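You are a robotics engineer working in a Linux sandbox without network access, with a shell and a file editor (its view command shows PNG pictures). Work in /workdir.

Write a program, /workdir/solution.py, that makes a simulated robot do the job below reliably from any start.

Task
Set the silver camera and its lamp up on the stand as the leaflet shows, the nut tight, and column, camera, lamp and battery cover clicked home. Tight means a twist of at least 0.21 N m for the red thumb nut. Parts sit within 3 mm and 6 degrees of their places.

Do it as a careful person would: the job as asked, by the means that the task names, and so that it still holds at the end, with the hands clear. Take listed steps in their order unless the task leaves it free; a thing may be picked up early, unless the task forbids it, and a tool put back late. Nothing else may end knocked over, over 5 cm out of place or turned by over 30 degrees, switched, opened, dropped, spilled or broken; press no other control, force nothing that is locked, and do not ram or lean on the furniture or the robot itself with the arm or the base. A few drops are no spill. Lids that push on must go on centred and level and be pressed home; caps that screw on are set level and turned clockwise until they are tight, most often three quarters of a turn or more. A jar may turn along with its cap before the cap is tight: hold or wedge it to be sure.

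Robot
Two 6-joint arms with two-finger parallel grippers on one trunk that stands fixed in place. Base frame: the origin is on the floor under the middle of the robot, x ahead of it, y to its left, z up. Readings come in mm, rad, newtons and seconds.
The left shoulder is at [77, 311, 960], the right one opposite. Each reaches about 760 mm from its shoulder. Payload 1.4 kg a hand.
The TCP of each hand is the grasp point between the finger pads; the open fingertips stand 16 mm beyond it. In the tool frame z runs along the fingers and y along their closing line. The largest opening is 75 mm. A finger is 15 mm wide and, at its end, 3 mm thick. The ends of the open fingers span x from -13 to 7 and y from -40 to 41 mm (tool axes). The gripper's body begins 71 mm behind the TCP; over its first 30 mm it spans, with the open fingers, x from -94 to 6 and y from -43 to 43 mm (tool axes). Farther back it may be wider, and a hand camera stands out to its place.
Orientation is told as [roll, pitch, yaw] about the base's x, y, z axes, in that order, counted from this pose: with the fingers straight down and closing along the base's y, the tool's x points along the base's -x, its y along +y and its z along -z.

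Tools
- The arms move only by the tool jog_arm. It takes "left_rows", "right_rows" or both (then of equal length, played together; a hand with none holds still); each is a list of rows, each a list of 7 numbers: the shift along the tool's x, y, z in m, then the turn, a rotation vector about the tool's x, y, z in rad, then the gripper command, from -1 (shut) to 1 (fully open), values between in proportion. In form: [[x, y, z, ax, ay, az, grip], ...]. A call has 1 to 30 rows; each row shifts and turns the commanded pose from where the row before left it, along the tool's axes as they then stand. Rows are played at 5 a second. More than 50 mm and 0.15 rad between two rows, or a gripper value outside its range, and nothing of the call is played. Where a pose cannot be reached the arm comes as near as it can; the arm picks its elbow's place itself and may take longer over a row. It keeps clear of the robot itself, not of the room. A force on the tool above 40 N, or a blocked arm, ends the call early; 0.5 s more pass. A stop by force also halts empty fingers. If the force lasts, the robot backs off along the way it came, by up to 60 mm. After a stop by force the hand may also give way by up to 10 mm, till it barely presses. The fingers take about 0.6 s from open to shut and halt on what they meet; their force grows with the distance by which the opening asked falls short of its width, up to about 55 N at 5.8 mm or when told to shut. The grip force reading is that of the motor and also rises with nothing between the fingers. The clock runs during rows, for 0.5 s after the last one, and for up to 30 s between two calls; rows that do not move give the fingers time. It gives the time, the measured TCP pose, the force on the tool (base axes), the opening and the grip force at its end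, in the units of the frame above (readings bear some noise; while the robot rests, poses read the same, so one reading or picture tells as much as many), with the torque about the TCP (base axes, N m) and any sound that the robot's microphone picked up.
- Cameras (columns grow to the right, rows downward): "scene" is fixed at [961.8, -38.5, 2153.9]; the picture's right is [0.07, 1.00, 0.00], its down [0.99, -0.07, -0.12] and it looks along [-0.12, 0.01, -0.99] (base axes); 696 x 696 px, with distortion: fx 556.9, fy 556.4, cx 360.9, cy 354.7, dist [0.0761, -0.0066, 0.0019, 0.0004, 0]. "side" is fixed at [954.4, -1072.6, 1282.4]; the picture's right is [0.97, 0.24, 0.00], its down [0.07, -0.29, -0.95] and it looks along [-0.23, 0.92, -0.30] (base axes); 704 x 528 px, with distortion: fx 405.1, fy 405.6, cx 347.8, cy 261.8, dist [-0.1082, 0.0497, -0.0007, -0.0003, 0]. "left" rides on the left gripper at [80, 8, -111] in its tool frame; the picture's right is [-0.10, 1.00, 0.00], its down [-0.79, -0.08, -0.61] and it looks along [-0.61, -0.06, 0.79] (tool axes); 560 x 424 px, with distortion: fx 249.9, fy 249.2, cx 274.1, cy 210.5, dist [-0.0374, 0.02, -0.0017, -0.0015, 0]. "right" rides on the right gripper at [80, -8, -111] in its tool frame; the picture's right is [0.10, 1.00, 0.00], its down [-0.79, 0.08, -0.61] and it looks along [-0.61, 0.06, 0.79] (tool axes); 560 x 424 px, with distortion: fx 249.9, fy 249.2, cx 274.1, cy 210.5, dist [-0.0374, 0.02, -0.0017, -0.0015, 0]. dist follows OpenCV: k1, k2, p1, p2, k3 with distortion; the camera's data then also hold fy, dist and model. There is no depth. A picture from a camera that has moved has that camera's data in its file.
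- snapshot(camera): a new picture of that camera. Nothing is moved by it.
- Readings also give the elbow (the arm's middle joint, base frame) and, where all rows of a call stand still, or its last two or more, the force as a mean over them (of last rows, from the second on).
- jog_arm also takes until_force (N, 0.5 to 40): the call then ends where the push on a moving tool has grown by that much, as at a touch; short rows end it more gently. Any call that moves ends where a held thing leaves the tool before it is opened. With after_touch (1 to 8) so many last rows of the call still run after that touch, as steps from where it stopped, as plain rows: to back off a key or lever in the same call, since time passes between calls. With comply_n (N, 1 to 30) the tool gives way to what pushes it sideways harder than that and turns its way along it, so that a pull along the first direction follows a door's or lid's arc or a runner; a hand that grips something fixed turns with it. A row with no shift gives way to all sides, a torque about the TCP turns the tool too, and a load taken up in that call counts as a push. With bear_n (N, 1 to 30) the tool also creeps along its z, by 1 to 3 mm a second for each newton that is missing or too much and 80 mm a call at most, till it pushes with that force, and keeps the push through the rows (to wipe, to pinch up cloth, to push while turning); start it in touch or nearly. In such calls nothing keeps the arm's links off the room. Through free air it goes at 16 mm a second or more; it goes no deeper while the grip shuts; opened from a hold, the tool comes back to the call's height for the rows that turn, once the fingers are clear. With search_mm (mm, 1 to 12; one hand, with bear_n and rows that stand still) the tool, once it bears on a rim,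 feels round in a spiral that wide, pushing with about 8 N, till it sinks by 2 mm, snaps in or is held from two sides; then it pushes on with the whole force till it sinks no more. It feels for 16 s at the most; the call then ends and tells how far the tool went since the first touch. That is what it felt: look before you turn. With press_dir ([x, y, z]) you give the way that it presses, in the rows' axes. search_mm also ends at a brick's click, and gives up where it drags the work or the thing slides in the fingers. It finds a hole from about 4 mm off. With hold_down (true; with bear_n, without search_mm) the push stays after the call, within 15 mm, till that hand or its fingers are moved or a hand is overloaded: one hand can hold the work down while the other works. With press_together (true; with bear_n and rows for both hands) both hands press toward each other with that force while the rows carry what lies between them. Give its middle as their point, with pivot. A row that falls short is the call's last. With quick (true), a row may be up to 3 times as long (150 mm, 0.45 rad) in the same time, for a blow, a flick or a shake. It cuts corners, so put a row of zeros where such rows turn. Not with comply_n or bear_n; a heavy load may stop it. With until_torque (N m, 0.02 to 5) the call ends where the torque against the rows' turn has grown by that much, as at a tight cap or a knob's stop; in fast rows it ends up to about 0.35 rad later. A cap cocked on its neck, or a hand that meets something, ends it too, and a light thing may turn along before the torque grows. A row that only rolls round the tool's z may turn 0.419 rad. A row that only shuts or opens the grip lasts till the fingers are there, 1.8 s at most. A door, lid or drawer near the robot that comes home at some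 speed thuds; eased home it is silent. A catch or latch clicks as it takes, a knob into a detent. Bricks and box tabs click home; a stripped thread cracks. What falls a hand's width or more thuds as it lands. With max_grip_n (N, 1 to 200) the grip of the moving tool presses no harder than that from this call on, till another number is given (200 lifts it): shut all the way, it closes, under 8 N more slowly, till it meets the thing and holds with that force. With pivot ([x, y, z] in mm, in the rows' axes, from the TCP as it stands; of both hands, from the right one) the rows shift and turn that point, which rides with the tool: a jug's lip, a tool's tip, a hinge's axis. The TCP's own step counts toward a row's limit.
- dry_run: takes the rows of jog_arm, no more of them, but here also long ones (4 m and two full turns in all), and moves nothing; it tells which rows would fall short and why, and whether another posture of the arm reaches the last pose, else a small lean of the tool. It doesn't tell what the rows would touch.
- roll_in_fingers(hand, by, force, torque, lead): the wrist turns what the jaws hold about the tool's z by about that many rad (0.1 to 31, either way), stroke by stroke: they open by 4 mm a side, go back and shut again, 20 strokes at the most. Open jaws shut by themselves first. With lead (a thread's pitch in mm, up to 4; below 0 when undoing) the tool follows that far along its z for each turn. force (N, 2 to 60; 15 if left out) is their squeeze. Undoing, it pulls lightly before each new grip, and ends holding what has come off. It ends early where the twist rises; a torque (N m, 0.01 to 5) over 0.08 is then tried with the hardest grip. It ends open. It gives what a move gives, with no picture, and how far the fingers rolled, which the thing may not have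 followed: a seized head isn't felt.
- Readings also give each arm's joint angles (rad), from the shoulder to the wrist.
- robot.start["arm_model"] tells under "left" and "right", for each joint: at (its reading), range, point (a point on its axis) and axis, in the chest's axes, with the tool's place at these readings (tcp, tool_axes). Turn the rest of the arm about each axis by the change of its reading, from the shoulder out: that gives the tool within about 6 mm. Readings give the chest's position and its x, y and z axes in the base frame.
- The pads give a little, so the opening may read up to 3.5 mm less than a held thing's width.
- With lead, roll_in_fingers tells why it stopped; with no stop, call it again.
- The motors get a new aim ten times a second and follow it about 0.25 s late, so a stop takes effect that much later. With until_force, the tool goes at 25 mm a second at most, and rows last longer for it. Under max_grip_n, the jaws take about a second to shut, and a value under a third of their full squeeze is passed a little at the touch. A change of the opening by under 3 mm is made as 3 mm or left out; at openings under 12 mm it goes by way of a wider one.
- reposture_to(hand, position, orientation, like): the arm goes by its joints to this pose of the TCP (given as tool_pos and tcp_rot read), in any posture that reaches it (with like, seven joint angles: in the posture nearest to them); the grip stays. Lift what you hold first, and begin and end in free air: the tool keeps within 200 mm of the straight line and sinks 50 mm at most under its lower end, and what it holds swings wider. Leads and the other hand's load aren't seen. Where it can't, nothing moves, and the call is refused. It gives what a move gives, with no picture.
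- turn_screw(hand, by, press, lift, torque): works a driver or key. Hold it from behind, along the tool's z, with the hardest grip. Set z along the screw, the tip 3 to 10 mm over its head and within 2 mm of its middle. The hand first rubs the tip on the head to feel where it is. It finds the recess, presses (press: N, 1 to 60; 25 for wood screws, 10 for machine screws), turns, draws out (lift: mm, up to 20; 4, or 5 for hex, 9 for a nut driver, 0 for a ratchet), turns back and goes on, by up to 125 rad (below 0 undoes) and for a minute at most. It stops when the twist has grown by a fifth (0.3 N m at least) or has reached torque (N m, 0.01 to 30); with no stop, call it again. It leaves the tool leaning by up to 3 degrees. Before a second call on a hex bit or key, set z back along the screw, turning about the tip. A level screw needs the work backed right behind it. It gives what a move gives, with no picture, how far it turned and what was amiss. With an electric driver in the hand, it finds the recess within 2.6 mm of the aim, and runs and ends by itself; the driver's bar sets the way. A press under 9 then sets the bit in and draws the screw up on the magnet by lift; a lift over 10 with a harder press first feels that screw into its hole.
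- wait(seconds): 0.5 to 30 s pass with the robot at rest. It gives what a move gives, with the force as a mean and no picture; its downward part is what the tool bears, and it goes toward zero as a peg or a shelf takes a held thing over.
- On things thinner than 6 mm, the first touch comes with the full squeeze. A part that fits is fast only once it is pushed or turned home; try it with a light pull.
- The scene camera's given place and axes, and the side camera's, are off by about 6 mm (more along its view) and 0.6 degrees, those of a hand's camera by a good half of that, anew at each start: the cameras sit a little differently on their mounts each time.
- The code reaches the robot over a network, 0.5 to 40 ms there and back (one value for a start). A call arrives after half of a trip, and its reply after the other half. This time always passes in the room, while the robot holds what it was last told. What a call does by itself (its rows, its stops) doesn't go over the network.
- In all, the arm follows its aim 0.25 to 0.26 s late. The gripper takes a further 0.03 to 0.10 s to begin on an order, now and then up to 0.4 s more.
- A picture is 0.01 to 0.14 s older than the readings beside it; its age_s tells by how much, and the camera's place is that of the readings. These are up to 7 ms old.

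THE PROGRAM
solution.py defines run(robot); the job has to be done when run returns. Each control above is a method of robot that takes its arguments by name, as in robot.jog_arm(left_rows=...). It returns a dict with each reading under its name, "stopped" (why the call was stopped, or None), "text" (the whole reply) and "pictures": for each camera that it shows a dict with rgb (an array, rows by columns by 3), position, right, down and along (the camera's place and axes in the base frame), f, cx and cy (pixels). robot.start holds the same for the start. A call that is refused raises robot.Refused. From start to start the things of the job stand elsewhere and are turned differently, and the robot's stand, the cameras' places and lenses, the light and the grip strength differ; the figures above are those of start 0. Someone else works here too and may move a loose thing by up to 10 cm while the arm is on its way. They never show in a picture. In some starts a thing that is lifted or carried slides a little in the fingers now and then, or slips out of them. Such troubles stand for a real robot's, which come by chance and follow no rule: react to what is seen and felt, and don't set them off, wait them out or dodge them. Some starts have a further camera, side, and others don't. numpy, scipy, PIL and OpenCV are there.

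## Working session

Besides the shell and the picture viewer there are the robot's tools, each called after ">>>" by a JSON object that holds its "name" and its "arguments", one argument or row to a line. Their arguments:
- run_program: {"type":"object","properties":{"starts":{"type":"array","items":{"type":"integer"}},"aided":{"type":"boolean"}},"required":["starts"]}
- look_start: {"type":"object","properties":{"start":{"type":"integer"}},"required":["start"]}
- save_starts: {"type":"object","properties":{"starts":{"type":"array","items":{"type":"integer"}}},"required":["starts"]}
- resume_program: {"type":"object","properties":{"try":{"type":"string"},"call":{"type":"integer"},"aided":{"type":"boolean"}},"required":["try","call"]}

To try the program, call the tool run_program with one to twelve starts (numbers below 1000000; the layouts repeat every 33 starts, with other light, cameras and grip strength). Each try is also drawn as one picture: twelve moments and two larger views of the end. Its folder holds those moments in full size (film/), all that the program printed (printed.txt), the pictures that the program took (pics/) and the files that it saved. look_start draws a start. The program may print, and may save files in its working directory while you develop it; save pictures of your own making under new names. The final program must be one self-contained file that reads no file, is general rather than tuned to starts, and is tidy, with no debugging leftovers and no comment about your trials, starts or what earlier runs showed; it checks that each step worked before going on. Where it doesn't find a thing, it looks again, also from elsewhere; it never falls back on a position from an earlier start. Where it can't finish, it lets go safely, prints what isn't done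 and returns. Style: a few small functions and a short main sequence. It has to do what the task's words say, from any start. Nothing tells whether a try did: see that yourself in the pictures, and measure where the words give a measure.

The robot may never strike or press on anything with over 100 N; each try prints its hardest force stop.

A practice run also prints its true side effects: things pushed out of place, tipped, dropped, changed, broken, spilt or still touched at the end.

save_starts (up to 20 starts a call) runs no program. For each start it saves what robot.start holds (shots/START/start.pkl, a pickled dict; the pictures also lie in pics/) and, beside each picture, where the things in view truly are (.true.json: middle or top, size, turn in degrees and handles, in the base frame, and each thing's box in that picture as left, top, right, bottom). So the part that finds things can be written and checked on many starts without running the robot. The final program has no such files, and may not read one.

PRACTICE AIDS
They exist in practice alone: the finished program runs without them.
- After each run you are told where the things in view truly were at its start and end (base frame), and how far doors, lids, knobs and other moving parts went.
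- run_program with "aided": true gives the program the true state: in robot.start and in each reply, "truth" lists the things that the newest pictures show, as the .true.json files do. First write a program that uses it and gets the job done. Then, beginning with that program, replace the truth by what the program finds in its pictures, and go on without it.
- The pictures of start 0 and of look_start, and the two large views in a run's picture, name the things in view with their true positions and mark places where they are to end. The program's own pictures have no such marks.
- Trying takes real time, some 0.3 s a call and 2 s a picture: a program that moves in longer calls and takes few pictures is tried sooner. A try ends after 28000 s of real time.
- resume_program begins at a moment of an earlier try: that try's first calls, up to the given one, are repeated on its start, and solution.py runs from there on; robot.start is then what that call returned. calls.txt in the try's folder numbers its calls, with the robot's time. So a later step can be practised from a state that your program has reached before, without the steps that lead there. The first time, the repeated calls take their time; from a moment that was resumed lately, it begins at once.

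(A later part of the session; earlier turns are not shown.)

```bash
cd /workdir; cat src/e_chain.py src/f_belief.py src/g_arm.py
```

```text
# ---------------------------------------------------------------- kinematics

def spin(axis, angles):
    """Rotation matrices about one axis."""
    K = skew(axis)
    return np.eye(3) + np.sin(angles)[..., None, None] * K + (1 - np.cos(angles))[..., None, None] * (K @ K)


def wrap(a):
    return (a + np.pi) % (2 * np.pi) - np.pi


def swing(a, b, axis):
    """The angle that turns a into b about the axis."""
    return np.arctan2((np.cross(a, b) * axis).sum(-1), (a * b).sum(-1) - (a * axis).sum(-1) * (b * axis).sum(-1))


class Chain:
    """One arm's six joints: a turn of the base, three pitches in one plane, the wrist's yaw and its roll."""
    USED = [0, 1, 3, 4, 5, 6]

    def __init__(self, start, side):
        model = start['arm_model'][side]
        chest = pose(start['chest position'], Rotation.from_matrix(np.transpose(start['chest axes'])).as_matrix())
        self.rest, self.range, points, axes = (np.array(model[k], float)[self.USED] for k in ('at', 'range', 'point', 'axis'))
        self.points, self.axes = apply(chest, points), unit(axes) @ chest[:3, :3].T
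        self.tool = chest @ pose(model['tcp'], Rotation.from_matrix(np.transpose(model['tool_axes'])).as_matrix())
        self.wrist = self.points[4] + self.axes[4] * ((self.points[5] - self.points[4]) @ self.axes[4])

    def links(self, q):
        """How each link has moved from the model's rest, for any number of postures."""
        q = np.asarray(q) - self.rest
        out = np.zeros(q.shape + (4, 4))
        out[..., 3, 3] = 1
        for j in range(6):
            R = out[..., j, :3, :3] = spin(self.axes[j], q[..., j])
            out[..., j, :3, 3] = self.points[j] - R @ self.points[j]
            if j:
                out[..., j, :, :] = out[..., j - 1, :, :] @ out[..., j, :, :]
        return out

    def forward(self, q):
        return self.links(q)[..., 5, :, :] @ self.tool

    def joints(self, q):
        """A point on each joint's axis, and the axis."""
        links = self.links(q)
        return ((links[..., :3, :3] @ self.points[..., None])[..., 0] + links[..., :3, 3],
                (links[..., :3, :3] @ self.axes[..., None])[..., 0])

    def jacobian(self, q):
        """The tool's twist, in its own axes, for a turn of each joint."""
        (points, axes), T = self.joints(q), self.forward(q)
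        return np.c_[np.cross(axes, T[:3, 3] - points) @ T[:3, :3], axes @ T[:3, :3]].T

    def solve(self, T):
        """The postures that give the tool poses T, and how many radians they keep from any limit."""
        (p0, p1, p2, p3, _, _), (a0, pitch, _, _, a4, a5) = self.points, self.axes
        motion = T @ inv(self.tool)
        wrist = motion[..., :3, :3] @ self.wrist + motion[..., :3, 3] - p0
        base = swing(np.cross(pitch, Z), wrist, a0)
        back = spin(a0, -base)
        R, wrist = back @ motion[..., :3, :3], (back @ wrist[..., None])[..., 0] + p0
        roll_axis = R @ a5
        yaw_axis = unit(np.cross(pitch, roll_axis)) * np.sign(np.cross(pitch, a5) @ a4)
        total = swing(a4, yaw_axis, pitch)
        pitched = spin(pitch, total)
        R = np.swapaxes(pitched, -1, -2) @ R
        yaw = swing(a5, R @ a5, a4)
        roll = swing(pitch, spin(a4, -yaw) @ R @ pitch, a5)
        reach = wrist - pitched @ (self.wrist - p3) - p1
        upper, fore = np.linalg.norm(p2 - p1), np.linalg.norm(p3 - p2)
        cosine = ((reach ** 2).sum(-1) - upper ** 2 - fore ** 2) / (2 * upper * fore)
        bend, bend_at_rest = np.arccos(np.clip(cosine, -1, 1)), swing(p2 - p1, p3 - p2, pitch)
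        elbow = np.sign(bend_at_rest) * bend - bend_at_rest
        shoulder = swing(p2 - p1 + spin(pitch, elbow) @ (p3 - p2), reach, pitch)
        q = self.rest + np.stack([base, shoulder, elbow, total - shoulder - elbow, yaw, roll], -1)
        q = wrap(q - self.range.mean(1)) + self.range.mean(1)
        slack = np.minimum(q - self.range[:, 0], self.range[:, 1] - q).min(-1)
        return q, np.minimum(slack, .5 * (bend - .25) - (cosine - 1).clip(min=0))

    def weight(self, q):
        """Roughly the torque (N m) of the arm's own weight on each joint."""
        points, axes = self.joints(q)
        hand = apply(self.forward(q), [-44, 0, -100])
        places = np.array([(points[1] + points[2]) / 2, points[2], (points[2] + points[3]) / 2, points[3], points[4], hand])
        carried = (np.array([1, 1, 2, 2, 3, 5]) >= np.arange(6)[:, None]) * [.6, .9, .5, .45, .45, .75]
        return (np.cross(places - points[:, None], -Z * .00981) @ axes[..., None] * carried[..., None]).sum((1, 2))
# ---------------------------------------------------------------- what is believed of every pose (a Kalman filter)

class Belief:
    """The joint uncertainty of all frames; each frame owns a slot of the state and takes its corrections."""
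    SIZE = 200

    def __init__(self):
        self.P, self.frames, self.used = np.zeros((self.SIZE, self.SIZE)), [], 0

    def allot(self, frame, cov):
        slot = slice(self.used, self.used + len(cov))
        self.P[slot, slot], self.used = cov, slot.stop
        self.frames.append(frame)
        return slot

    def relative(self, a, b):
        """The pose of b seen from a (None is the room), its dependence on the state, and its covariance."""
        T, H = b.place(), b.jacobian()
        if a:
            T = inv(a.place()) @ T
            H = H - adjoint(inv(T)) @ a.jacobian()
        return T, H, H @ self.P @ H.T

    def measure(self, a, b, T, info, pull=np.zeros(6), floor=np.zeros((6, 6))):
        """Take in that b, seen from a, is at T, as surely as info says but never surer than floor."""
        damp = np.linalg.inv(np.eye(6) + info @ floor)
        info, pull, step = damp @ info, damp @ pull, np.zeros(self.SIZE)
        for _ in range(2):
            now, H, cov = self.relative(a, b)
            gain = self.P @ H.T @ np.linalg.inv(np.eye(6) + info @ cov)
            change = gain @ (pull + info @ (H @ step - twist_of(inv(T) @ now))) - step
            for frame in self.frames:
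                frame.correct(change[frame.slot])
            step += change
        self.P = self.P - gain @ info @ H @ self.P
        self.P = (self.P + self.P.T) / 2


class Frame:
    """A pose that rides on a parent frame, or stands in the room."""

    def __init__(self, belief, parent, T, cov):
        self.belief, self.parent, self.T = belief, parent, T
        self.slot = belief.allot(self, cov)

    def place(self):
        return self.parent.place() @ self.T if self.parent else self.T

    def jacobian(self):
        J = adjoint(inv(self.T)) @ self.parent.jacobian() if self.parent else np.zeros((6, Belief.SIZE))
        J[:, self.slot] += np.eye(6)
        return J

    def correct(self, step):
        self.T = self.T @ expand(step)

    def loosen(self, cov):
        self.belief.P[self.slot, self.slot] += cov

    def reset(self, parent, T, cov):
        self.parent, self.T = parent, T
        self.belief.P[self.slot, :] = self.belief.P[:, self.slot] = 0
        self.loosen(cov)

    def attach(self, parent):
        """Ride on another frame from now on, staying in place."""
        self.T, H, _ = self.belief.relative(parent, self)
        change = np.eye(Belief.SIZE)
        change[self.slot] = H
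        self.belief.P, self.parent = change @ self.belief.P @ change.T, parent

    def rides_on(self, frame):
        return self is frame or bool(self.parent) and self.parent.rides_on(frame)
# ---------------------------------------------------------------- the arms

STIFFNESS = np.array([80, 80, 80, 10, 10, 10.])
LAG = np.array([.0075, .022, .018, .017, .013, .013])
JUMP = np.array([.0015, .004, .0015, .003, .003, .002])
POSE_WEIGHT = np.array([.0035, .0035, .0035, 1, 1, 1])
WOBBLE = np.array([.1, .08, .1, .15, .15, .2]) * DEG
WEIGHT = dict(column=1.5, bracket=1, nut=.1, lamp=1, camera=2, cover=.1, battery=.2, filter=.1, diffuser=.1)
FINGERS_DOWN = turn(Y, 180)


class Arm(Frame):
    """A hand's true tool frame. Its state holds, for each joint, the reading's offset, sag, play and wobble."""

    def __init__(self, robot, trunk, side):
        self.robot, self.side, self.chain, belief = robot, side, Chain(robot.start, side), trunk.belief
        base = adjoint(pose(-self.chain.points[0]))
        base = Frame(belief, trunk, np.eye(4), np.linalg.inv(base) @ spread(2, 2, 2, .4, .4, .4) @ np.linalg.inv(base).T)
        sigma = np.array([[2] * 6, [.03, .04, .1, .2, .2, .2], [.06] * 6, WOBBLE / DEG]) * DEG
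        super().__init__(belief, base, None, np.diag(sigma.ravel() ** 2))
        self.errors = np.array([[0] * 6, [.05, .05, .1, .35, .35, .35], [.16, .1, .1, .15, .07, .07], [0] * 6]) * DEG
        self.camera = Frame(belief, self, MOUNT[side], MOUNT_SPREAD)
        self.q = self.aim = self.chain.rest
        self.grip, self.held, self.parked, self.adrift, self.links = 1, None, False, False, link_clouds(self.chain)
        self.read(robot.start)

    def told(self, reply):
        return pose(reply[self.side + '_tool_pos'], Rotation.from_euler('xyz', reply[self.side + '_tcp_rot']).as_matrix()) @ FINGERS_DOWN

    def read(self, reply):
        self.opening, self.squeeze = reply[self.side + '_gripper_width'], reply[self.side + '_finger_force']
        self.wrench = np.r_[reply[self.side + '_wrist_force'], reply[self.side + '_wrist_torque']]
        q = np.array(reply[self.side + '_joint angles'])[Chain.USED]
        J = self.chain.jacobian(q) * POSE_WEIGHT[:, None]
        self.moved(q + np.linalg.solve(J.T @ J + np.eye(6), J.T @ (POSE_WEIGHT * twist_of(inv(self.chain.forward(q)) @ self.told(reply)))))

    def moved(self, q):
        """Take in a new posture; the wobble is forgotten as the joints turn."""
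        fade = np.exp(-abs(q - self.q) / .1 - abs(q - self.q).max() / .4)
        wobble = np.arange(self.slot.stop - 6, self.slot.stop)
        self.belief.P[wobble] *= fade[:, None]
        self.belief.P[:, wobble] *= fade
        self.belief.P[wobble, wobble] += (1 - fade ** 2) * WOBBLE ** 2
        self.errors[3] *= fade
        self.q = q
        weight = self.chain.weight(q)
        load = weight - STIFFNESS * (self.aim - q)
        self.causes = np.array([np.ones(6), load, np.tanh(load / STIFFNESS / .007), np.ones(6)])
        self.lag = LAG + [0, .0021 * (weight[1] - 7), 0, .004 * (abs(weight[3]) - 1), 0, 0]
        self.correct(np.zeros(24))

    def correct(self, step):
        self.errors += step.reshape(4, 6)
        self.angles = self.q + (self.errors * self.causes).sum(0)
        self.T = self.chain.forward(self.angles)
        self.J = np.hstack(self.chain.jacobian(self.angles) * self.causes[:, None])

    def jacobian(self):
        J = adjoint(inv(self.T)) @ self.parent.jacobian()
        J[:, self.slot] += self.J
        return J

    def solve(self, T):
        """The readings at which the tool would truly be at T, and their distance from the limits."""
        q, slack = self.chain.solve(inv(self.parent.place()) @ T)
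        q = q - (self.angles - self.q)
        return q, np.minimum(slack, np.minimum(q - self.chain.range[:, 0], self.chain.range[:, 1] - q).min(-1))

    def pose_at(self, q):
        return self.parent.place() @ self.chain.forward(q + self.angles - self.q)

    def rows(self, aims):
        poses = self.chain.forward(np.vstack([self.aim, aims]))
        return [[*map(float, twist_of(inv(a) @ b) * [.001, .001, .001, 1, 1, 1]), float(self.grip)] for a, b in zip(poses, poses[1:])]

    def command(self, aims, hold=1, **options):
        """Play joint aims as rows, splitting those that are too long."""
        fine, last = [], self.aim
        for aim in np.clip(aims, *(self.chain.range + [.004, -.004]).T):
            step = twist_of(inv(self.chain.forward(last)) @ self.chain.forward(aim))
            count = int(max(np.linalg.norm(step[:3]) / 44, np.linalg.norm(step[3:]) / .13)) + 1
            fine += list(np.linspace(last, aim, count + 1)[1:])
            last = aim
        fine += [last] * hold
        for i in range(0, len(fine), 30):
            reply = self.robot.jog_arm(**{self.side + '_rows': self.rows(fine[i:i + 30])}, **options)
            self.aim = fine[i:i + 30][-1]
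            self.read(reply)
            self.other.read(reply)
            if reply['stopped'] or 'reach' in reply['text']:
                log('STOP', reply['stopped'], [l for l in reply['text'].split('\n') if 'reach' in l])
                self.aim, self.adrift = self.q, True
                break
        return reply

    def effort(self, force, at=np.eye(4)):
        """How far the aims must lead to push with this force (N, room axes) at the frame `at` of the tool."""
        J = adjoint(inv(at)) @ self.chain.jacobian(self.angles)
        return J[:3].T @ (self.place() @ at)[:3, :3].T @ force / 1000 / STIFFNESS

    def neutral(self):
        """The lead that just carries the load."""
        lead = np.array([0, -.003, 0, 0, 0, 0])
        if self.held:
            lead += self.effort(Z * WEIGHT[self.held.name], inv(self.place()) @ self.held.place() @ pose(self.held.shape.middle))
        return lead

    def follow(self, postures, push=np.zeros(3), **options):
        """Go through postures, each aim leading by what the joint's friction will hold back."""
        aims, last, neutral = [], self.q, self.neutral() + self.effort(push)
        lead = np.clip(self.aim - self.q - neutral, -self.lag, self.lag)
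        for q in postures:
            lead = np.clip(lead + 8 * (q - last), -self.lag, self.lag)
            aims.append(q + lead + neutral)
            last = q
        return self.command(aims, **options)

    def aim_for(self, goal, at, force):
        """The aim that leads the frame `at` toward a near goal, pushing with the force as well."""
        q = self.solve(goal @ inv(at))[0]
        return q + self.lag * np.tanh((q - self.q) / .002) + self.neutral() + self.effort(np.array(force, float), at)

    def bear(self, goal, at, force, rows=3):
        return self.command(np.linspace(self.aim, self.aim_for(goal, at, force), rows + 1)[1:])

    def line(self, T, step=25, **options):
        start = self.place()
        way = twist_of(inv(start) @ T)
        count = int(max(np.linalg.norm(way[:3]), 220 * np.linalg.norm(way[3:])) / step) + 1
        return self.follow(self.solve(np.array([blend(start, T, s) for s in np.linspace(0, 1, count + 1)[1:]]))[0], **options)

    def set_grip(self, opening, **options):
        self.grip = np.clip(opening / 37.5 - 1, -1, 1)
        return self.command([self.aim], hold=3, **options)

    def settle(self, goal, at=np.eye(4), tolerance=(1, 1, 1.5, 1.5, 1.5, 1), tries=6):
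        """Bring the frame `at` of the tool onto the goal, using the stickiest joints least."""
        scale = 1 / (np.array(tolerance) * [1, 1, 1, DEG, DEG, DEG])
        leads = {way: self.neutral() + way * self.lag for way in (1, -1)}
        for k in range(tries + 1):
            error = twist_of(inv(self.place() @ at) @ goal) * scale
            if abs(error).max() < 1 or k == tries:
                log('     settled', k, error / scale / [1, 1, 1, DEG, DEG, DEG])
                return abs(error).max() < 1
            J = adjoint(inv(at)) @ self.chain.jacobian(self.angles) * scale[:, None]
            options = []
            for moving in list(itertools.product((0, 1), repeat=6))[1:]:
                used = J * moving
                step = np.linalg.solve(used.T @ used + np.eye(6) * 300, used.T @ error)
                options.append((((error - used @ step) ** 2).sum() + ((used * JUMP) ** 2).sum(), step))
            step, before = min(options, key=lambda option: option[0])[1], self.q
            lead = np.where(step > 0, leads[1], np.where(step < 0, leads[-1], (leads[1] + leads[-1]) / 2))
            self.command(np.linspace(self.q + lead, self.q + step + lead, 3)[1:], hold=0)
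            for way in (1, -1):
                stuck = abs(self.q - before) < .0015
                leads[way] += (way * step > 0) * np.where(stuck, step + way * .002, .8 * (before + step - self.q))

    def resync(self):
        told = self.chain.forward(self.q)
        reply = self.robot.reposture_to(hand=self.side, position=list(map(float, told[:3, 3])), orientation=list(map(float, Rotation.from_matrix((told @ FINGERS_DOWN)[:3, :3]).as_euler('xyz'))))
        self.aim, self.adrift = self.q, False
        self.read(reply)
```

```bash
cd /workdir; cat src/h_find.py src/i_world.py src/m_survey.py
```

```text
# ---------------------------------------------------------------- finding things on the table

class View:
    """A picture, the camera's place when it was taken, and the hands that were then in the way (room frame)."""

    def __init__(self, picture, place, hands):
        self.picture, self.eye, self.T, self.hands = picture, place[:3, 3], inv(place), hands

    def pixels(self, points):
        return self.picture.project(apply(self.T, points))

    def near(self, area, reach):
        return np.clip(np.repeat(self.eye[:2], 2) + [-reach, reach] * 2, np.repeat(area[::2], 2), np.repeat(area[1::2], 2))

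    def shows(self, points, others, border=3):
        seen = self.picture.inside(self.pixels(points), border)
        for shape, T, margin in self.hands + others:
            seen[seen] = ~shape.hides(apply(inv(T), self.eye), apply(inv(T), points[seen]), margin)
        return seen

    def locate(self, shape, T, cov, others):
        return locate(self.picture, shape, self.T @ T, cov, [(s, self.T @ place, margin) for s, place, margin in self.hands + others])


def core(shape):
    """Points inside a shape's main solid."""
    corners = shape.solids[0][1]
    ends = corners[np.linspace(0, len(corners) - 1, 16).astype(int)] - corners.mean(0)
    return corners.mean(0) + np.r_[ends * .85, ends[::2] * .45]


def carry(poses, points):
    return (poses[:, :3].reshape(-1, 4) @ np.c_[points, np.ones(len(points))].T.astype(poses.dtype)).reshape(-1, 3, len(points)).transpose(0, 2, 1)


def colour_match(picture, shape, tone, poses):
    share = picture.pick(picture.tone(tone), picture.project(carry(poses, core(shape)))).mean(1)
    return np.minimum(share + .35, 1)


def edge_match(picture, shape, poses, blur, count):
    """The mean edge evidence on the faces turned to the camera, for many poses at once."""
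    marks = np.cumsum(np.linalg.norm(shape.b - shape.a, axis=1) * shape.weight)
    along = np.interp((np.arange(count) + .5) / count * marks[-1], np.r_[0, marks], np.arange(len(marks) + 1))
    i = along.astype(int)
    points = shape.a[i] + (along - i)[:, None] * (shape.b - shape.a)[i]
    eyes = -np.einsum('hji,hj->hi', poses[:, :3, :3], poses[:, :3, 3])
    f1, f2 = (eyes @ n[i].T - (n[i] * points).sum(1) for n in (shape.n1, shape.n2))
    pixels = picture.project(carry(poses, points))
    tangent = picture.project(carry(poses, points + unit(shape.b - shape.a)[i])) - pixels
    weight = np.where(shape.smooth[i] > 0, f1 * f2 < 0, np.maximum(f1, f2) > 0) * np.hypot(tangent[..., 0], tangent[..., 1])
    return (picture.edges_at(pixels, tangent, shape.shade[i], blur) * weight).sum(1) / (weight.sum(1) + 1e-6)


def lying(name, shape, T, length, degrees):
    """The covariance of a thing that lies on the table; only a bracket may lean on something."""
    tilt = (5, 7, 3) if name == 'bracket' else (.3, .4, .4)
    middle = adjoint(inv(T) @ pose(apply(T, shape.middle), T[:3, :3] if name == 'bracket' else None))
    return middle @ spread(length, length, *tilt, degrees) @ middle.T


def overlaps(name, shape, T, others):
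    """Whether a thing would be inside or on top of another; only the bracket may lie on top."""
    points = apply(T, core(shape))
    if name != 'bracket':
        points = np.r_[points, points * [1, 1, 0] + Z * (TABLE + 6)]
    return any((other.gap(apply(inv(place), points)) < -2.5).sum() > 3 for other, place, _ in others)


def guesses(view, name, shape, area, others, count=18):
    """Poses on the table, within the area (x0, x1, y0, y1), at which colour and edges suggest the thing."""
    kind, picture, found = KINDS[name], view.picture, []
    distance = np.linalg.norm(view.eye - np.r_[np.clip(view.eye[:2], area[::2], area[1::2]), TABLE])
    pixel = distance / picture.K[0, 0]
    blur = np.clip(round(shape.radius / pixel / 14), 1, 6)
    step = 1.4 * blur * pixel
    places = np.mgrid[area[0]:area[1] + 1:step, area[2]:area[3] + 1:step, :1].reshape(3, -1).T
    span = int(3.5 * shape.radius / pixel)
    likeness = np.minimum(cv2.blur(picture.tone(kind.tone), (3 * blur, 3 * blur)), cv2.blur(picture.tone('wood'), (span, span)))
    for tilt, height in kind.rests:
        rest = tilt @ pose(-core(shape).mean(0))
        rest[2, 3] += TABLE + height - apply(rest, shape.corners)[:, 2].min()
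        middles = places + apply(rest, core(shape).mean(0))
        likely = picture.pick(likeness, view.pixels(middles)) > .2
        likely[likely] = view.shows(middles[likely], others)
        round_one = not kind.period or name == 'battery' and tilt[2, 2] > .9
        for yaw in [0] if round_one else np.arange(0, kind.period, min(step / shape.radius / DEG, 12)):
            poses = np.tile(turn(Z, yaw) @ rest, (likely.sum(), 1, 1))
            poses[:, :3, 3] += places[likely]
            found.append(poses.astype(np.float32))
    poses = np.concatenate(found)
    seen = view.T.astype(np.float32) @ poses
    colour = colour_match(picture, shape, kind.tone, seen)
    order = np.flatnonzero(colour > .5)
    for samples, keep in ((72, 8000), (240, 2000)):
        edges = [edge_match(picture, shape, seen[some], blur, samples) for some in np.array_split(order, len(order) // 4000 + 1)]
        order = order[np.argsort(-np.concatenate(edges) * colour[order])[:keep]]
    best, corners = [], carry(poses[order], core(shape)[:16:3])
    while len(order) and len(best) < count:
        T = pose(poses[order[0], :3, 3], Rotation.from_matrix(poses[order[0], :3, :3]).as_matrix())
        crowd = sum(np.linalg.norm(apply(T, shape.middle) - apply(other, shape.middle)) < shape.radius / 2 for other in best)
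        if crowd < 7 and not overlaps(name, shape, T, others):
            best.append(T)
        apart = np.linalg.norm(corners - corners[0], axis=2).max(1) > 2.5 * step
        order, corners = order[apart], corners[apart]
    return [(T, lying(name, shape, T, .6 * step, .6 * step / shape.radius / DEG)) for T in best]


def find(view, name, shape, area, others):
    """Scores and poses for the thing in one view, the best first."""
    found = []
    for T, cov in guesses(view, name, shape, area, others):
        fit = view.locate(shape, T, cov, others)
        if fit and fit.amount:
            whole = Outline(view.picture, shape, fit.T).weight.sum()
            colour = colour_match(view.picture, shape, KINDS[name].tone, fit.T[None])[0]
            found.append((fit.merit * min(fit.amount / whole + .3, 1) * colour, inv(view.T) @ fit.T))
    return sorted(found, key=lambda item: -item[0])


def find_all(view, wanted, area, others):
    """Find several things, given as shapes by part; where two claim one place, the better match gets it."""
    found, offers, others = {}, {}, list(others)
    while len(found) < len(wanted):
        for part in wanted.keys() - found.keys() - offers.keys():
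            offers[part] = (find(view, part.name, wanted[part], area, others) + [(0, None)])[0]
        part = max(offers, key=lambda part: offers[part][0])
        if offers[part][0] < .13:
            break
        found[part] = offers.pop(part)
        others.append((wanted[part], found[part][1], 1))
        offers = {p: (score, T) for p, (score, T) in offers.items()
                  if T is None or not overlaps(p.name, wanted[p], T, others[-1:]) and view.shows(apply(T, core(wanted[p])), others[-1:]).mean() > .8}
    return found
# ---------------------------------------------------------------- the bench as the robot knows it

ON_TABLE = spread(1, 1, .1, .05, .05, 1)
FIT_FLOOR = spread(.12, .12, .12, .1, .1, .1)
MISSING, ROUGH, SURE = range(3)


class Part(Frame):
    def __init__(self, belief, name):
        super().__init__(belief, None, np.eye(4), np.zeros((6, 6)))
        self.name, self.shape, self.known, self.home = name, SHAPES[name], MISSING, False

    def centre(self):
        return apply(self.place(), self.shape.middle)

    def root(self):
        return self.parent.root() if isinstance(self.parent, Part) else self

    def lay(self, T, known):
        self.reset(None, T, lying(self.name, self.shape, T, 3, 2))
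        self.known = known


class Bench:
    def __init__(self, robot):
        self.robot, self.belief, self.scenery = robot, Belief(), []
        trunk = Frame(self.belief, None, np.eye(4), spread(8, 8, .1, .01, .01, .6))
        self.arms = self.left, self.right = [Arm(robot, trunk, side) for side in ('left', 'right')]
        self.left.other, self.right.other = self.right, self.left
        self.kit = {key: Part(self.belief, key.rstrip('2')) for key in (
            'foot holder bracket lamp camera cover nut battery battery2 column filter diffuser').split()}
        self.foot = self.kit['foot']
        for name, T in IN_HOLDER.items():
            self.kit[name].reset(self.kit['holder'], T, spread(1, 1, .3, 2.5, 2.5, 1))
            self.kit[name].known = SURE
        for arm in self.arms:
            self.fit_mount(arm, Picture(robot.start['pictures'][arm.side]))

    def known(self, least):
        return [p for p in self.kit.values() if min(p.known, p.root().known) >= least]

    @property
    def parts(self):
        return self.known(ROUGH)

    def whole(self, part):
        """The shape of a part with all that rides on it."""
        shape = Shape()
        for p in sorted(self.kit.values(), key=lambda p: p is not part):
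            if p.rides_on(part):
                shape.add(p.shape, inv(part.place()) @ p.place())
        return shape.done()

    def around(self, *but):
        """What may hide something, but for these parts and what rides on them."""
        return [(shape, T, 1) for shape, T in self.scenery] + [
            (p.shape, p.place(), 1) for p in self.parts if not any(p.rides_on(b) for b in but)]

    def fit_mount(self, arm, picture):
        """Find how the hand camera sits, from the outline of the fingers."""
        fingers = Shape()
        for shape, T in gripper(np.eye(4), arm.opening)[:2]:
            fingers.add(shape, T)
        fingers.done().solids = []
        prior, _, cov = self.belief.relative(arm.camera, arm)
        fit = locate(picture, fingers, prior, cov)
        if fit and fit.quality > .2:
            self.belief.measure(arm.camera, arm, fit.T, fit.info, fit.pull, FIT_FLOOR)

    def hands(self, own=None):
        """The hands and arms as things that hide others; a camera knows its own hand best."""
        pieces = [(shape, T, 1.5 if arm is own else 6) for arm in self.arms for shape, T in gripper(arm.place(), arm.opening)]
        return pieces + [(shape, T, 0) for arm in self.arms if arm is not own for shape, T in body(arm)[3:]]

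    def occluders(self, camera, but):
        things = [(p.shape, p.place(), -.1 if p.parent in but or any(b.parent is p for b in but) else 1) for p in self.parts if p not in but]
        view = inv(camera.place())
        return [(shape, view @ T, margin) for shape, T, margin in self.hands(camera.parent) + things + self.around(*self.parts)]

    def snapshot(self, name):
        return Picture(self.robot.snapshot(camera=name)['pictures'][name])

    def fit_part(self, picture, camera, part):
        prior, _, cov = self.belief.relative(camera, part)
        fit = locate(picture, part.shape, prior, cov + 2 * FIT_FLOOR, self.occluders(camera, [part]))
        good = bool(fit) and fit.quality > .28 and fit.amount > 15 and fit.surprise < 6
        if fit and fit.amount and (not good or fit.surprise > 2 or part.parent): log('   fit', part.name, good, 'q %.2f n %d s %.1f' % (fit.quality, fit.amount, fit.surprise), twist_of(inv(prior) @ fit.T) / [1, 1, 1, DEG, DEG, DEG])
        if good:
            self.belief.measure(camera, part, fit.T, fit.info, fit.pull, FIT_FLOOR)
        return good

    def extents(self, picture, camera, parts):
        """How much of each part's outline a picture should show, the largest first."""
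        sizes = {p: Outline(picture, p.shape, inv(camera.place()) @ p.place(), self.occluders(camera, [p])).weight.sum() for p in parts}
        return {p: sizes[p] for p in sorted(parts, key=sizes.get, reverse=True) if sizes[p] > 15}

    def fit_group(self, picture, camera):
        """Find the camera's rough place from all standing parts at once."""
        sizes = self.extents(picture, camera, [p for p in self.parts if not p.root().parent])
        if sum(sizes.values()) < 80:
            return False
        anchor, group = next(iter(sizes)), Shape()
        for p in sizes:
            group.add(p.shape, inv(anchor.place()) @ p.place())
        prior, _, cov = self.belief.relative(camera, anchor)
        fit = locate(picture, group.done(), prior, cov, self.occluders(camera, list(sizes)))
        if fit: log('   group', anchor.name, 'q %.2f n %d s %.1f' % (fit.quality, fit.amount, fit.surprise), twist_of(inv(prior) @ fit.T) / [1, 1, 1, DEG, DEG, DEG])
        if not fit or fit.quality < .2:
            return False
        self.belief.measure(camera, anchor, fit.T, fit.info, fit.pull, spread(1.5, 1.5, 1.5, .5, .5, .5))
        return True

    def look(self, arm, group=False):
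        """Take a picture and fit the parts in it. It returns the view, and doubts what should show but does not."""
        picture = self.snapshot(arm.side)
        placed = group and self.fit_group(picture, arm.camera)
        sizes = self.extents(picture, arm.camera, self.known(SURE))
        seen = [p for p in sizes if self.fit_part(picture, arm.camera, p)]
        for root in {p.root() for p in sizes} - {p.root() for p in seen}:
            if not root.parent and sum(size for p, size in sizes.items() if p.root() is root) > 70:
                log('   DOUBT', root.name)
                root.known = ROUGH
        debug_picture(self, picture, arm.camera)
        view = View(picture, arm.camera.place(), self.hands(arm))
        view.seen, view.placed = seen, placed or bool(seen)
        return view
# ---------------------------------------------------------------- the survey

WORK_AREA, ROOM_AREA = np.array([220, 760, -520, 560]), np.array([250, 950, -750, 750])
CELLS = np.array(list(itertools.product(range(280, 700, 50), range(-450, 480, 50), [TABLE + 12])), float)
VIEWPOINTS = np.array([shift(x, y, z) @ turn(Z, azimuth) @ turn(Y, -tilt) @ FINGERS_DOWN for x, y, z, azimuth, tilt in
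                       RANDOM.uniform([230, -450, 870, -130, -25], [650, 450, 1010, 130, 60], (4000, 5))])
UNSEEN_THINGS = block(100, 2000, -1500, 1500, 0, TABLE + 60)
FINDABLE = ('foot', 'holder', 'bracket', 'lamp', 'camera', 'cover', 'nut', 'battery')


def overhead(bench):
    picture = bench.snapshot('scene')
    return View(picture, picture.told, bench.hands())


def find_scenery(bench):
    """Find the large things that only stand in the way."""
    view, bench.scenery = overhead(bench), []
    for name in BYSTANDERS:
        bench.scenery += [(SHAPES[name], T) for score, T in find(view, name, SHAPES[name], ROOM_AREA, bench.around())[:1] if score > .3]


def look_for(bench, view, parts, area):
    """Search a view for parts, the large ones first, and note roughly where they are."""
    for large in (True, False):
        wanted = {p: bench.whole(p) for p in parts if (p.shape.radius > 80) == large}
        for part, (score, T) in find_all(view, wanted, area, bench.around(*wanted)).items():
            log('   found', part.name, '%.2f' % score, T[:3, 3])
            part.lay(T, ROUGH)


def worth(point, eyes):
    """How much eyes at these places would learn about something at the point."""
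    rays = eyes - point
    return np.minimum(230 ** 2 / (rays ** 2).sum(-1), 1.3) * np.interp(unit(rays)[..., 2], [.25, .5, .88, .97], [0, 1, 1, .6])


def novelty(point, eyes, views):
    """What is left of their worth after the given views."""
    left = np.ones(len(eyes))
    for view in views:
        left *= 1 - min(worth(point, view.eye), 1) * np.exp(6 * (unit(eyes - point) @ unit(view.eye - point) - 1))
    return left


def views_of(bench, views, point, *but):
    """The views that show a point, the best first, and what they are worth together."""
    views = sorted((v for v in views if v.shows(point[None], bench.around(*but))[0]), key=lambda v: -worth(point, v.eye))
    return views, sum(worth(point, v.eye) * novelty(point, v.eye[None], views[:i])[0] for i, v in enumerate(views))


def wants(bench, views):
    """The points that need more looking at: how much more, the views of them so far, and what may hide them."""
    targets = [(p.centre(), 2.2 if p.name in ('bracket', 'lamp', 'camera') else 1.3, 1, [p]) for p in bench.kit.values() if p.known == ROUGH]
    if any(p.known == MISSING for p in bench.kit.values()):
        free = np.min([shape.gap(apply(inv(T), CELLS)) for shape, T, _ in bench.around()] + [CELLS[:, 2]], 0) > -5
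        targets += [(cell, 1, .06, []) for cell in CELLS[free]]
    return [(point, weight, need - had, old, bench.around(*but)) for point, need, weight, but in targets
            for old, had in [views_of(bench, views, point, *but)] if had < need]


def best_viewpoint(bench, views, lens, tried):
    """The arm and posture from which most of what is wanted can be seen, or None."""
    options, targets = [], wants(bench, views)
    for arm in bench.arms:
        q, slack = arm.solve(VIEWPOINTS)
        some = np.setdiff1d(np.flatnonzero(slack > .15), tried)
        cameras, gain = VIEWPOINTS[some] @ arm.camera.T, np.zeros(len(some))
        eyes, mount = cameras[:, :3, 3], View(lens[arm], arm.camera.T, [(shape, T, 8) for shape, T in gripper(np.eye(4), arm.opening)])
        for point, weight, lack, old, others in targets:
            seen = mount.shows(np.einsum('nji,nj->ni', VIEWPOINTS[some, :3, :3], point - VIEWPOINTS[some, :3, 3]), [], 45)
            for shape, T, _ in others:
                seen[seen] = ~shape.hides(apply(inv(T), point), apply(inv(T), eyes[seen]), 0)
            gain += seen * weight * np.minimum(worth(point, eyes) * novelty(point, eyes, old), lack + .3)
        best = np.argsort(-gain)[:200]
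        room = clearance(carrying(arm, q[some[best]]), obstacles(bench, arm.held) + [UNSEEN_THINGS], 50)
        options += [(gain[i] * (.4 if arm.held else 1), arm, some[i], q[some[i]]) for i in best[room > 42][:1]]
    gain, *choice = max(options, key=lambda option: option[0], default=[0])
    return choice if gain > .06 else None


def judge(bench, part, views):
    """Choose the pose of a roughly known part that best explains all views of it, or give it up as missing."""
    shape, others, poses, verdicts = bench.whole(part), bench.around(part), [part.place()], []
    views = views_of(bench, views, part.centre(), part)[0][:4]
    for view in views[:3]:
        for _, T in find(view, part.name, shape, np.repeat(part.centre()[:2], 2) + [-24, 25] * 2, others)[:4]:
            if all(abs(apply(T, shape.corners) - apply(other, shape.corners)).max() > 5 for other in poses):
                poses.append(T)
    for T in poses:
        fits = [view.locate(shape, T, lying(part.name, shape, T, 2, 1.5) / 2 + spread(1.2, 1.2, 1.2, .7, .7, .7), others) for view in views]
        amounts, merits = np.array([(0, 0)] + [(fit.amount, fit.merit) for fit in fits if fit]).T
        verdicts.append((amounts @ (merits - .25), amounts @ merits / (amounts.sum() + 1)))
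    best = max(range(len(poses)), key=verdicts.__getitem__)
    log('   judge', part.name, len(views), 'best', best, *['%.0f/%.2f' % v for v in sorted(verdicts)[::-1][:3]], poses[best][:3, 3])
    if verdicts[best][1] < .28:
        part.lay(part.place(), MISSING)
    elif best or not part.parent:
        part.lay(poses[best], SURE)
    else:
        part.known = SURE


def survey(bench):
    """Find every part that is missing or in doubt: from above, then with the hand cameras from several sides."""
    def having(known):
        return [p for p in bench.kit.values() if p.known == known]

    if len(having(SURE)) == len(bench.kit):
        return
    for arm in bench.arms:
        park(bench, arm)
    look_for(bench, overhead(bench), [p for p in having(MISSING) + having(ROUGH) if p.name in FINDABLE], WORK_AREA)
    views, tried, lens = [], [], {arm: Picture(bench.robot.start['pictures'][arm.side]) for arm in bench.arms}
    while len(having(SURE)) < len(bench.kit):
        choice = len(tried) < 30 and best_viewpoint(bench, views, lens, tried)
        if choice:
            arm, index, q = choice
            tried.append(index)
            with contextlib.suppress(Trouble):
                park(bench, arm.other)
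                go(bench, arm, q, [UNSEEN_THINGS])
                views += [view for view in [bench.look(arm, True)] if view.placed]
                for view in views[-1:]:
                    look_for(bench, view, having(MISSING), view.near(WORK_AREA, 330))
        unfinished = [point for point, *_ in wants(bench, views)] if choice else []
        for part in having(ROUGH):
            if not any(np.allclose(point, part.centre()) for point in unfinished):
                judge(bench, part, views)
        if not choice:
            return
```

```bash
cd /workdir; cat src/j_space.py src/k_grasp.py src/l_moves.py
```

```text
# ---------------------------------------------------------------- clearances and free paths

def surface(solids, spacing):
    """Points spread over the faces of convex solids."""
    points = []
    for _, corners in solids:
        for triangle in corners[ConvexHull(corners).simplices]:
            n = int(np.linalg.norm(triangle - np.roll(triangle, 1, 0), axis=1).max() / spacing * 1.5) + 1
            points.append(np.array([(i, j, n - i - j) for i in range(n + 1) for j in range(n + 1 - i)]) / n @ triangle)
    points = np.concatenate([corners for _, corners in solids] + points)
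    return points[np.unique((points / spacing).round(), axis=0, return_index=True)[1]]


class Cloud:
    """Balls that move together."""

    def __init__(self, points, sizes):
        self.points = np.array(points, float)
        self.sizes = sizes + np.zeros(len(self.points))
        self.middle = (self.points.min(0) + self.points.max(0)) / 2
        self.radius = (np.linalg.norm(self.points - self.middle, axis=1) + self.sizes).max()

    def gap(self, points):
        return (cdist(points, self.points) - self.sizes).min(1)

    def hides(self, eye, points, grow):
        rays = points - eye
        along = np.clip(rays @ (self.points - eye).T / (rays * rays).sum(1)[:, None], 0, 1)
        return (((eye + along[..., None] * rays[:, None] - self.points) ** 2).sum(2) < (self.sizes + grow) ** 2).any(1)


def finger_clouds(side):
    tip, root = surface(FINGERS[side].solids[:2], 3.5), surface(FINGERS[side].solids[2:5], 8)
    return [Cloud(tip, 0), Cloud(root, np.clip(-.1 * (root[:, 2] + 15), 0, 4))]


def camera_cloud(mount):
    box = apply(mount, [0, 0, -14])
    return Cloud(np.linspace(box, [-10, 0, -135], 7), [27] + [13] * 6)


def link_clouds(chain):
    p = chain.points
    return {1: Cloud(np.linspace(p[1], p[2], 8), 52), 2: Cloud(np.linspace(p[2], p[3], 8), np.linspace(66, 48, 8)),
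            3: Cloud([p[3], chain.wrist, p[4], p[4] + 22 * unit(p[4] - chain.wrist)], [48, 42, 44, 40])}


FINGER_CLOUDS = {side: finger_clouds(side) for side in FINGERS}
PALM_CLOUD = Cloud(surface(PALM.solids, 14), 5)
CAMERA_CLOUDS = {side: camera_cloud(mount) for side, mount in MOUNT.items()}
PART_CLOUDS = {name: Cloud(surface(shape.solids, 5), 0) for name, shape in SHAPES.items() if name not in BYSTANDERS}


def block(*limits):
    shape = Shape()
    shape.solid(box_corners(*limits))
    return shape.done(), np.eye(4)


FURNITURE = [block(100, 2000, -1500, 1500, 0, TABLE - 1.5), block(-200, 135, -400, 400, 850, 925), block(-200, 70, -70, 70, 0, 1600)]


def hand_clouds(side, T, opening):
    """The clouds of a hand at the tool poses T, each with its poses."""
    clouds = [(PALM_CLOUD, T), (CAMERA_CLOUDS[side], T)]
    for finger, pieces in FINGER_CLOUDS.items():
        moved = T.copy()
        moved[:, :3, 3] += T[:, :3, 1] * finger * np.reshape(opening, (-1, 1)) / 2
        clouds += [(cloud, moved) for cloud in pieces]
    return clouds


def hand_obstacles(side, T, opening):
    return gripper(T, opening) + [(CAMERA_CLOUDS[side], T)]


def arm_clouds(arm, q, opening):
    links = arm.parent.place() @ arm.chain.links(q + arm.angles - arm.q)
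    return hand_clouds(arm.side, links[:, 5] @ arm.chain.tool, opening) + [(c, links[:, j]) for j, c in arm.links.items() if j > 1]


def arm_obstacles(arm, q, opening):
    links = arm.parent.place() @ arm.chain.links(q + arm.angles - arm.q)
    return hand_obstacles(arm.side, links[5] @ arm.chain.tool, opening) + [(c, links[j]) for j, c in arm.links.items()]


def body(arm):
    return arm_obstacles(arm, arm.q, arm.opening)


def carrying(arm, q):
    """The clouds of an arm and of what it holds."""
    return arm_clouds(arm, q, arm.opening) + ([(PART_CLOUDS[arm.held.name], arm.pose_at(q) @ arm.held.T)] if arm.held else [])


def clearance(clouds, obstacles, most=30., least=-1.):
    """For each pose of the clouds, the gap to the nearest obstacle; it is exact only between least and most."""
    gaps = np.full(len(clouds[0][1]), float(most))
    middles = np.concatenate([T[:, :3, :3] @ cloud.middle + T[:, :3, 3] for cloud, T in clouds])
    for obstacle, place in obstacles if len(gaps) else ():
        back = inv(place)
        for (cloud, T), rough in zip(clouds, obstacle.gap(apply(back, middles)).reshape(len(clouds), -1)):
            near = np.flatnonzero((rough - cloud.radius < gaps) & (gaps > least))
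            for some in np.split(near, range(200, len(near), 200)) if len(near) else ():
                M = back @ T[some]
                points = cloud.points @ M[:, :3, :3].transpose(0, 2, 1) + M[:, None, :3, 3]
                gaps[some] = np.minimum(gaps[some], (obstacle.gap(points.reshape(-1, 3)).reshape(len(some), -1) - cloud.sizes).min(1))
    return gaps


JOINT_REACH = np.array([500, 500, 420, 250, 200, 110])
RANDOM = np.random.default_rng(0)


def travel(a, b):
    """About how far (mm) the hand goes between two postures."""
    return np.linalg.norm((a - b) * JOINT_REACH, axis=-1)


def plan_path(arm, goal, obstacles, margin):
    """Postures that lead to the goal with a margin to spare: straight if that is free, else by two random trees."""
    def room(q):
        return clearance(carrying(arm, q), obstacles, margin + 1)

    def advance(a, b):
        """How far the straight way from a to b is free, and whether that is all of it."""
        q = np.linspace(a, b, int(travel(a, b) / 12) + 2)
        needed = np.minimum(ends[0] + margin / 130 * travel(q, arm.q), ends[1] + margin / 130 * travel(q, goal)).clip(max=margin)
        for i in range(1, len(q), 12):
            blocked = room(q[i:i + 12]) < needed[i:i + 12]
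            if blocked.any():
                return q[max(i + blocked.argmax() - 2, 0)], False
        return b, True

    def grow(tree, target):
        branch = tree[travel(np.array([branch[-1] for branch in tree]), target).argmin()]
        end, arrived = advance(branch[-1], target)
        tree.append(branch + [end])
        return arrived

    ends = np.minimum(room(np.array([arm.q, goal])) - 3, margin / 2)
    trees = [[arm.q]], [[goal]]
    met = grow(trees[0], goal) and grow(trees[1], goal)
    for k in range(300):
        if met:
            break
        target = arm.q + np.clip(RANDOM.uniform(-.4, 1.4), 0, 1) * (goal - arm.q)
        target += (RANDOM.normal(size=6) * [.3, .3, .3, .5, .4, .5] + [0, -.3, 0, 0, 0, 0]) * RANDOM.uniform(.3, .8 + k / 150)
        if arm.solve(arm.pose_at(target))[1] > .08:
            grow(trees[k % 2], target)
            met = grow(trees[1 - k % 2], trees[k % 2][-1][-1])
    if not met:
        return None
    corners = trees[0][-1] + trees[1][-1][-2::-1]
    for _ in range(2 if len(corners) > 3 else 1):
        corners = [a + s * (b - a) for a, b in zip(corners, corners[1:]) for s in (0, .5)] + [goal]
        short = [0]
        while short[-1] < len(corners) - 1:
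            short.append(next((j for j in range(len(corners) - 1, short[-1] + 1, -1) if advance(corners[short[-1]], corners[j])[1]), short[-1] + 1))
        corners = [corners[j] for j in short]
    return [np.linspace(a, b, int(travel(a, b) / 12) + 2)[1:] for a, b in zip(corners, corners[1:])]
# ---------------------------------------------------------------- grasps

PAD = np.array([(x, 0, z) for z in np.arange(-12, 16.5, 2) for x in np.arange(6, -26, -2) if x > -9.4 - .7 * (11 - z)])
FINGERTIP = shift(z=-12)

# For each part: the axis that the fingers close along, the width there, and places for the fingertips.
HOLDS = {
    'column': [(X, 22, [(0, 0, z) for z in (25, 55, 78, 90)]), (Y, 16, [(0, 0, z) for z in (25, 55, 78, 90)])],
    'bracket': [(Y, 36, [(x, 0, z) for x in (0, -14, 14, -32, 32) for z in (1, 9)]),
                (Z, 9, [(x, y, 4.5) for x in (-28, 28) for y in (-3, 3)])],
    'nut': [(X, 30, [(0, y, 10) for y in (-4, 0, 4)])],
    'lamp': [(X, 69.5, [(0, y, z) for y in (1, 6) for z in (20, 40, 52, 58)]),
             (Y, 29, [(x, .4, z) for x in (-12, -6, 0, 6, 12) for z in (50, 57)]),
             (Z, 70, [(x, y, 35) for x in (-24, 0, 24) for y in (-4, 2)])],
    'camera': [(Y, 31, [(-18, 0, 44), (-18, 0, 36), (-25, 0, 42), (-30, 0, 30), (40, 0, 45)]),
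               (Z, 57.7, [(x, y, 28.8) for x in (-16, 0, 16, 30) for y in (-4, 2)])],
    'cover': [(Y, 26, [(x, 0, 9.5) for x in (-16, -5, 0, 5, 16)]), (X, 58, [(0, y, 9.5) for y in (-4, 0, 4)])],
    'battery': [(X, 14, [(0, y, z) for y in (0, 3) for z in (10, 24, 34, 39)])],
    'filter': [(Y, 3, [(-3, 0, 73), (3, 0, 73), (-22, 0, 50), (22, 0, 50)]), (X, 21, [(0, y, 73) for y in (-3, 3)]), (X, 64, [(0, 0, 35)])],
    'diffuser': [(Y, 3, [(-3, 0, 88), (3, 0, 88), (-22, 0, 50), (22, 0, 50)]), (X, 21, [(0, y, 86) for y in (-3, 3)]), (X, 64, [(0, 0, 35)])],
}
ROUND = {'nut': 18, 'battery': 18}
SYMMETRY = {'column': 2, 'cover': 2, 'filter': 2, 'diffuser': 2, **ROUND}


def turns_of(name):
    """The turns about its own axis that leave a part looking the same."""
    count = SYMMETRY.get(name, 1)
    return np.array([turn(Z, 360 * k / count) for k in range(count)])


class Grasps:
    """Ways to hold a part: tool poses in the part's frame, with the width held and a cost for a poor hold."""

    def __init__(self, name):
        shape, found = SHAPES[name], []
        for axis, width, tips in HOLDS[name]:
            across = Z if axis is not Z else X
            frames = [pose(tip, np.c_[np.cross(way * axis, across), way * axis, across]) @ turn(Y, a) @ FINGERTIP
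                      for tip in tips for way in (1, -1) for a in np.arange(0, 360, 7.5)]
            found += [(T, width) for T in frames]
        T, width = map(np.array, zip(*found))
        part = [(shape, np.eye(4))]
        free = np.min([clearance(hand_clouds('left', T @ shift(z=-back), wide(width)), part, 4) for back in (0, 15, 35)], 0)
        T, width, free = (a[free > 1] for a in (T, width, free))
        pads = [(PAD + Y * side * width[:, None, None] / 2) @ T[:, :3, :3].transpose(0, 2, 1) + T[:, None, :3, 3] for side in (1, -1)]
        touch = np.all([shape.gap(p.reshape(-1, 3)).reshape(len(T), -1) < 1.2 for p in pads], 0)
        area = touch.sum(1)
        centre = np.einsum('nk,nki->ni', touch, (pads[0] + pads[1]) / 2) / area.clip(min=1)[:, None]
        cost = 1.5 / np.sqrt(area.clip(min=1)) + .1 * (4 - free) + .015 * np.linalg.norm(centre[:, :2], axis=1)
        self.T, self.width, self.centre, self.cost = (a[area >= 4] for a in (T, width, centre, cost))


def wide(width):
    """The opening with which to come at a part."""
    return np.minimum(np.maximum(width + 16, 22), 75)


def eased(width):
    """The opening with which to leave a part."""
    return np.minimum(np.maximum(width + 9, 14), 75)


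GRASPS = functools.lru_cache(None)(Grasps)


def ease_of(arm, T, opening, moves, obstacles, load=None):
    """The cost of having the tool at each pose T, and at these moves from it; infinite where that cannot be."""
    poses = [move(T) for move in moves]
    postures, slack = map(np.array, zip(*[arm.solve(P) for P in poses]))
    cost = np.where(slack.min(0) > .07, 2 * (.25 - slack.min(0)).clip(min=0), np.inf)
    gap = np.full(len(T), 12.)
    for q in postures:
        ok = np.isfinite(cost) & (gap > 2.4)
        gap[ok] = np.minimum(gap[ok], clearance(arm_clouds(arm, q[ok], opening[ok]), obstacles, 12, 2.4))
    return np.where(gap > 2.4, cost + .04 * (12 - gap), np.inf)


def back(distance):
    return lambda T: T @ shift(z=-distance)


def up(distance):
    return lambda T: shift(z=distance) @ T
# ---------------------------------------------------------------- moving about

class Trouble(Exception):
    """A step did not work as it should."""


def require(condition, what):
    if not condition:
        raise Trouble(what)


def obstacles(bench, *but):
    """Everything that stands in the way, the arms apart."""
    return FURNITURE + bench.scenery + [(p.shape, p.place()) for p in bench.parts if p not in but]


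def go(bench, arm, q, extra=()):
    """Move through free air to a posture; the other arm makes room if it must and can."""
    if arm.adrift:
        arm.resync()
    doubt = np.sqrt(np.trace(bench.belief.relative(bench.foot if bench.foot.known else None, arm)[2][:3, :3]))
    for margin in (20 + min(doubt, 20), 12):
        legs = plan_path(arm, q, obstacles(bench, arm.held) + body(arm.other) + list(extra), margin)
        if legs:
            break
        if not arm.other.held:
            park(bench, arm.other)
    require(legs, 'no free way for the %s arm' % arm.side)
    log('   go', arm.side, round(margin), [len(leg) for leg in legs])
    arm.parked = False
    path = [q for leg in legs for i, q in enumerate(leg) if i % 3 == 0 or min(i, len(leg) - 1 - i) < 3]
    require(not arm.follow(path, hold=2)['stopped'], 'the %s arm was stopped' % arm.side)


def park(bench, arm):
    if not arm.parked:
        arm.parked, side = True, np.sign(arm.chain.points[0, 1])
        go(bench, arm, arm.solve(shift(270, 350 * side, 1050) @ turn(Y, -20) @ FINGERS_DOWN)[0])
        arm.parked = True


def settle_in_fingers(arm, part, hold):
    """The pads have centred and squared the part; it rides on the hand from now on."""
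    slip = twist_of(inv(part.place() @ hold) @ arm.place()) * [1, 0, 1, 0, 1, 0]
    T = inv(hold @ expand(slip))
    part.reset(arm, T, in_part(T, spread(1.2, .4, 1.2, 1, 2.5, 1)))
    arm.held = part


def in_part(T, cov):
    return adjoint(inv(T)) @ cov @ adjoint(inv(T)).T


def approach(bench, arm, part, hold, width):
    """Come at a part along the open fingers, until it is between them."""
    def target(short=0):
        return part.place() @ hold @ shift(z=-short)

    arm.set_grip(wide(width))
    go(bench, arm, arm.solve(target(45))[0])
    require(part in bench.look(arm, True).seen, 'the %s is not where it was' % part.name)
    arm.line(target(22), step=12)
    arm.settle(target(22), tolerance=(2.5, 1.5, 4, 3, 3, 3), tries=2)
    bench.look(arm)
    arm.line(target(), step=8)
    arm.settle(target(), tolerance=(1.5, 1, 1.5, 2.5, 2.5, 2.5), tries=3)
    log('   at grip', sc(inv(target()) @ arm.place()), arm.wrench[:3])


def grip(bench, arm, part, hold, width):
    approach(bench, arm, part, hold, width)
    arm.set_grip(0, max_grip_n=200)
    log('   gripped', part.name, arm.opening, arm.squeeze, arm.wrench[:3])
    require(abs(arm.opening + 1 - width) < 3.5, 'the fingers missed the %s' % part.name)
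    settle_in_fingers(arm, part, hold)
    arm.width = width


def check_held(bench, arm):
    """See how the part sits in the fingers; it may have slid since the last look."""
    part = arm.held
    require(abs(arm.opening + 1 - arm.width) < 4, 'the %s has left the fingers' % part.name)
    for slid in (1, 4):
        part.loosen(in_part(part.T, spread(slid, .1, slid, .3, 2 * slid, .3)))
        if part in bench.look(arm).seen:
            return
    raise Trouble('the %s is not seen in the fingers' % part.name)


def lift(bench, arm, height):
    arm.line(shift(z=height) @ arm.place(), step=5, hold=2)
    check_held(bench, arm)


def withdraw(arm):
    """Open the fingers a little and draw them back."""
    arm.set_grip(eased(arm.width))
    arm.line(arm.place() @ shift(z=-40), step=10, hold=2)


def let_go(arm, base):
    arm.held.attach(base)
    arm.held = None
    arm.command([arm.q + arm.neutral()])
    withdraw(arm)
```

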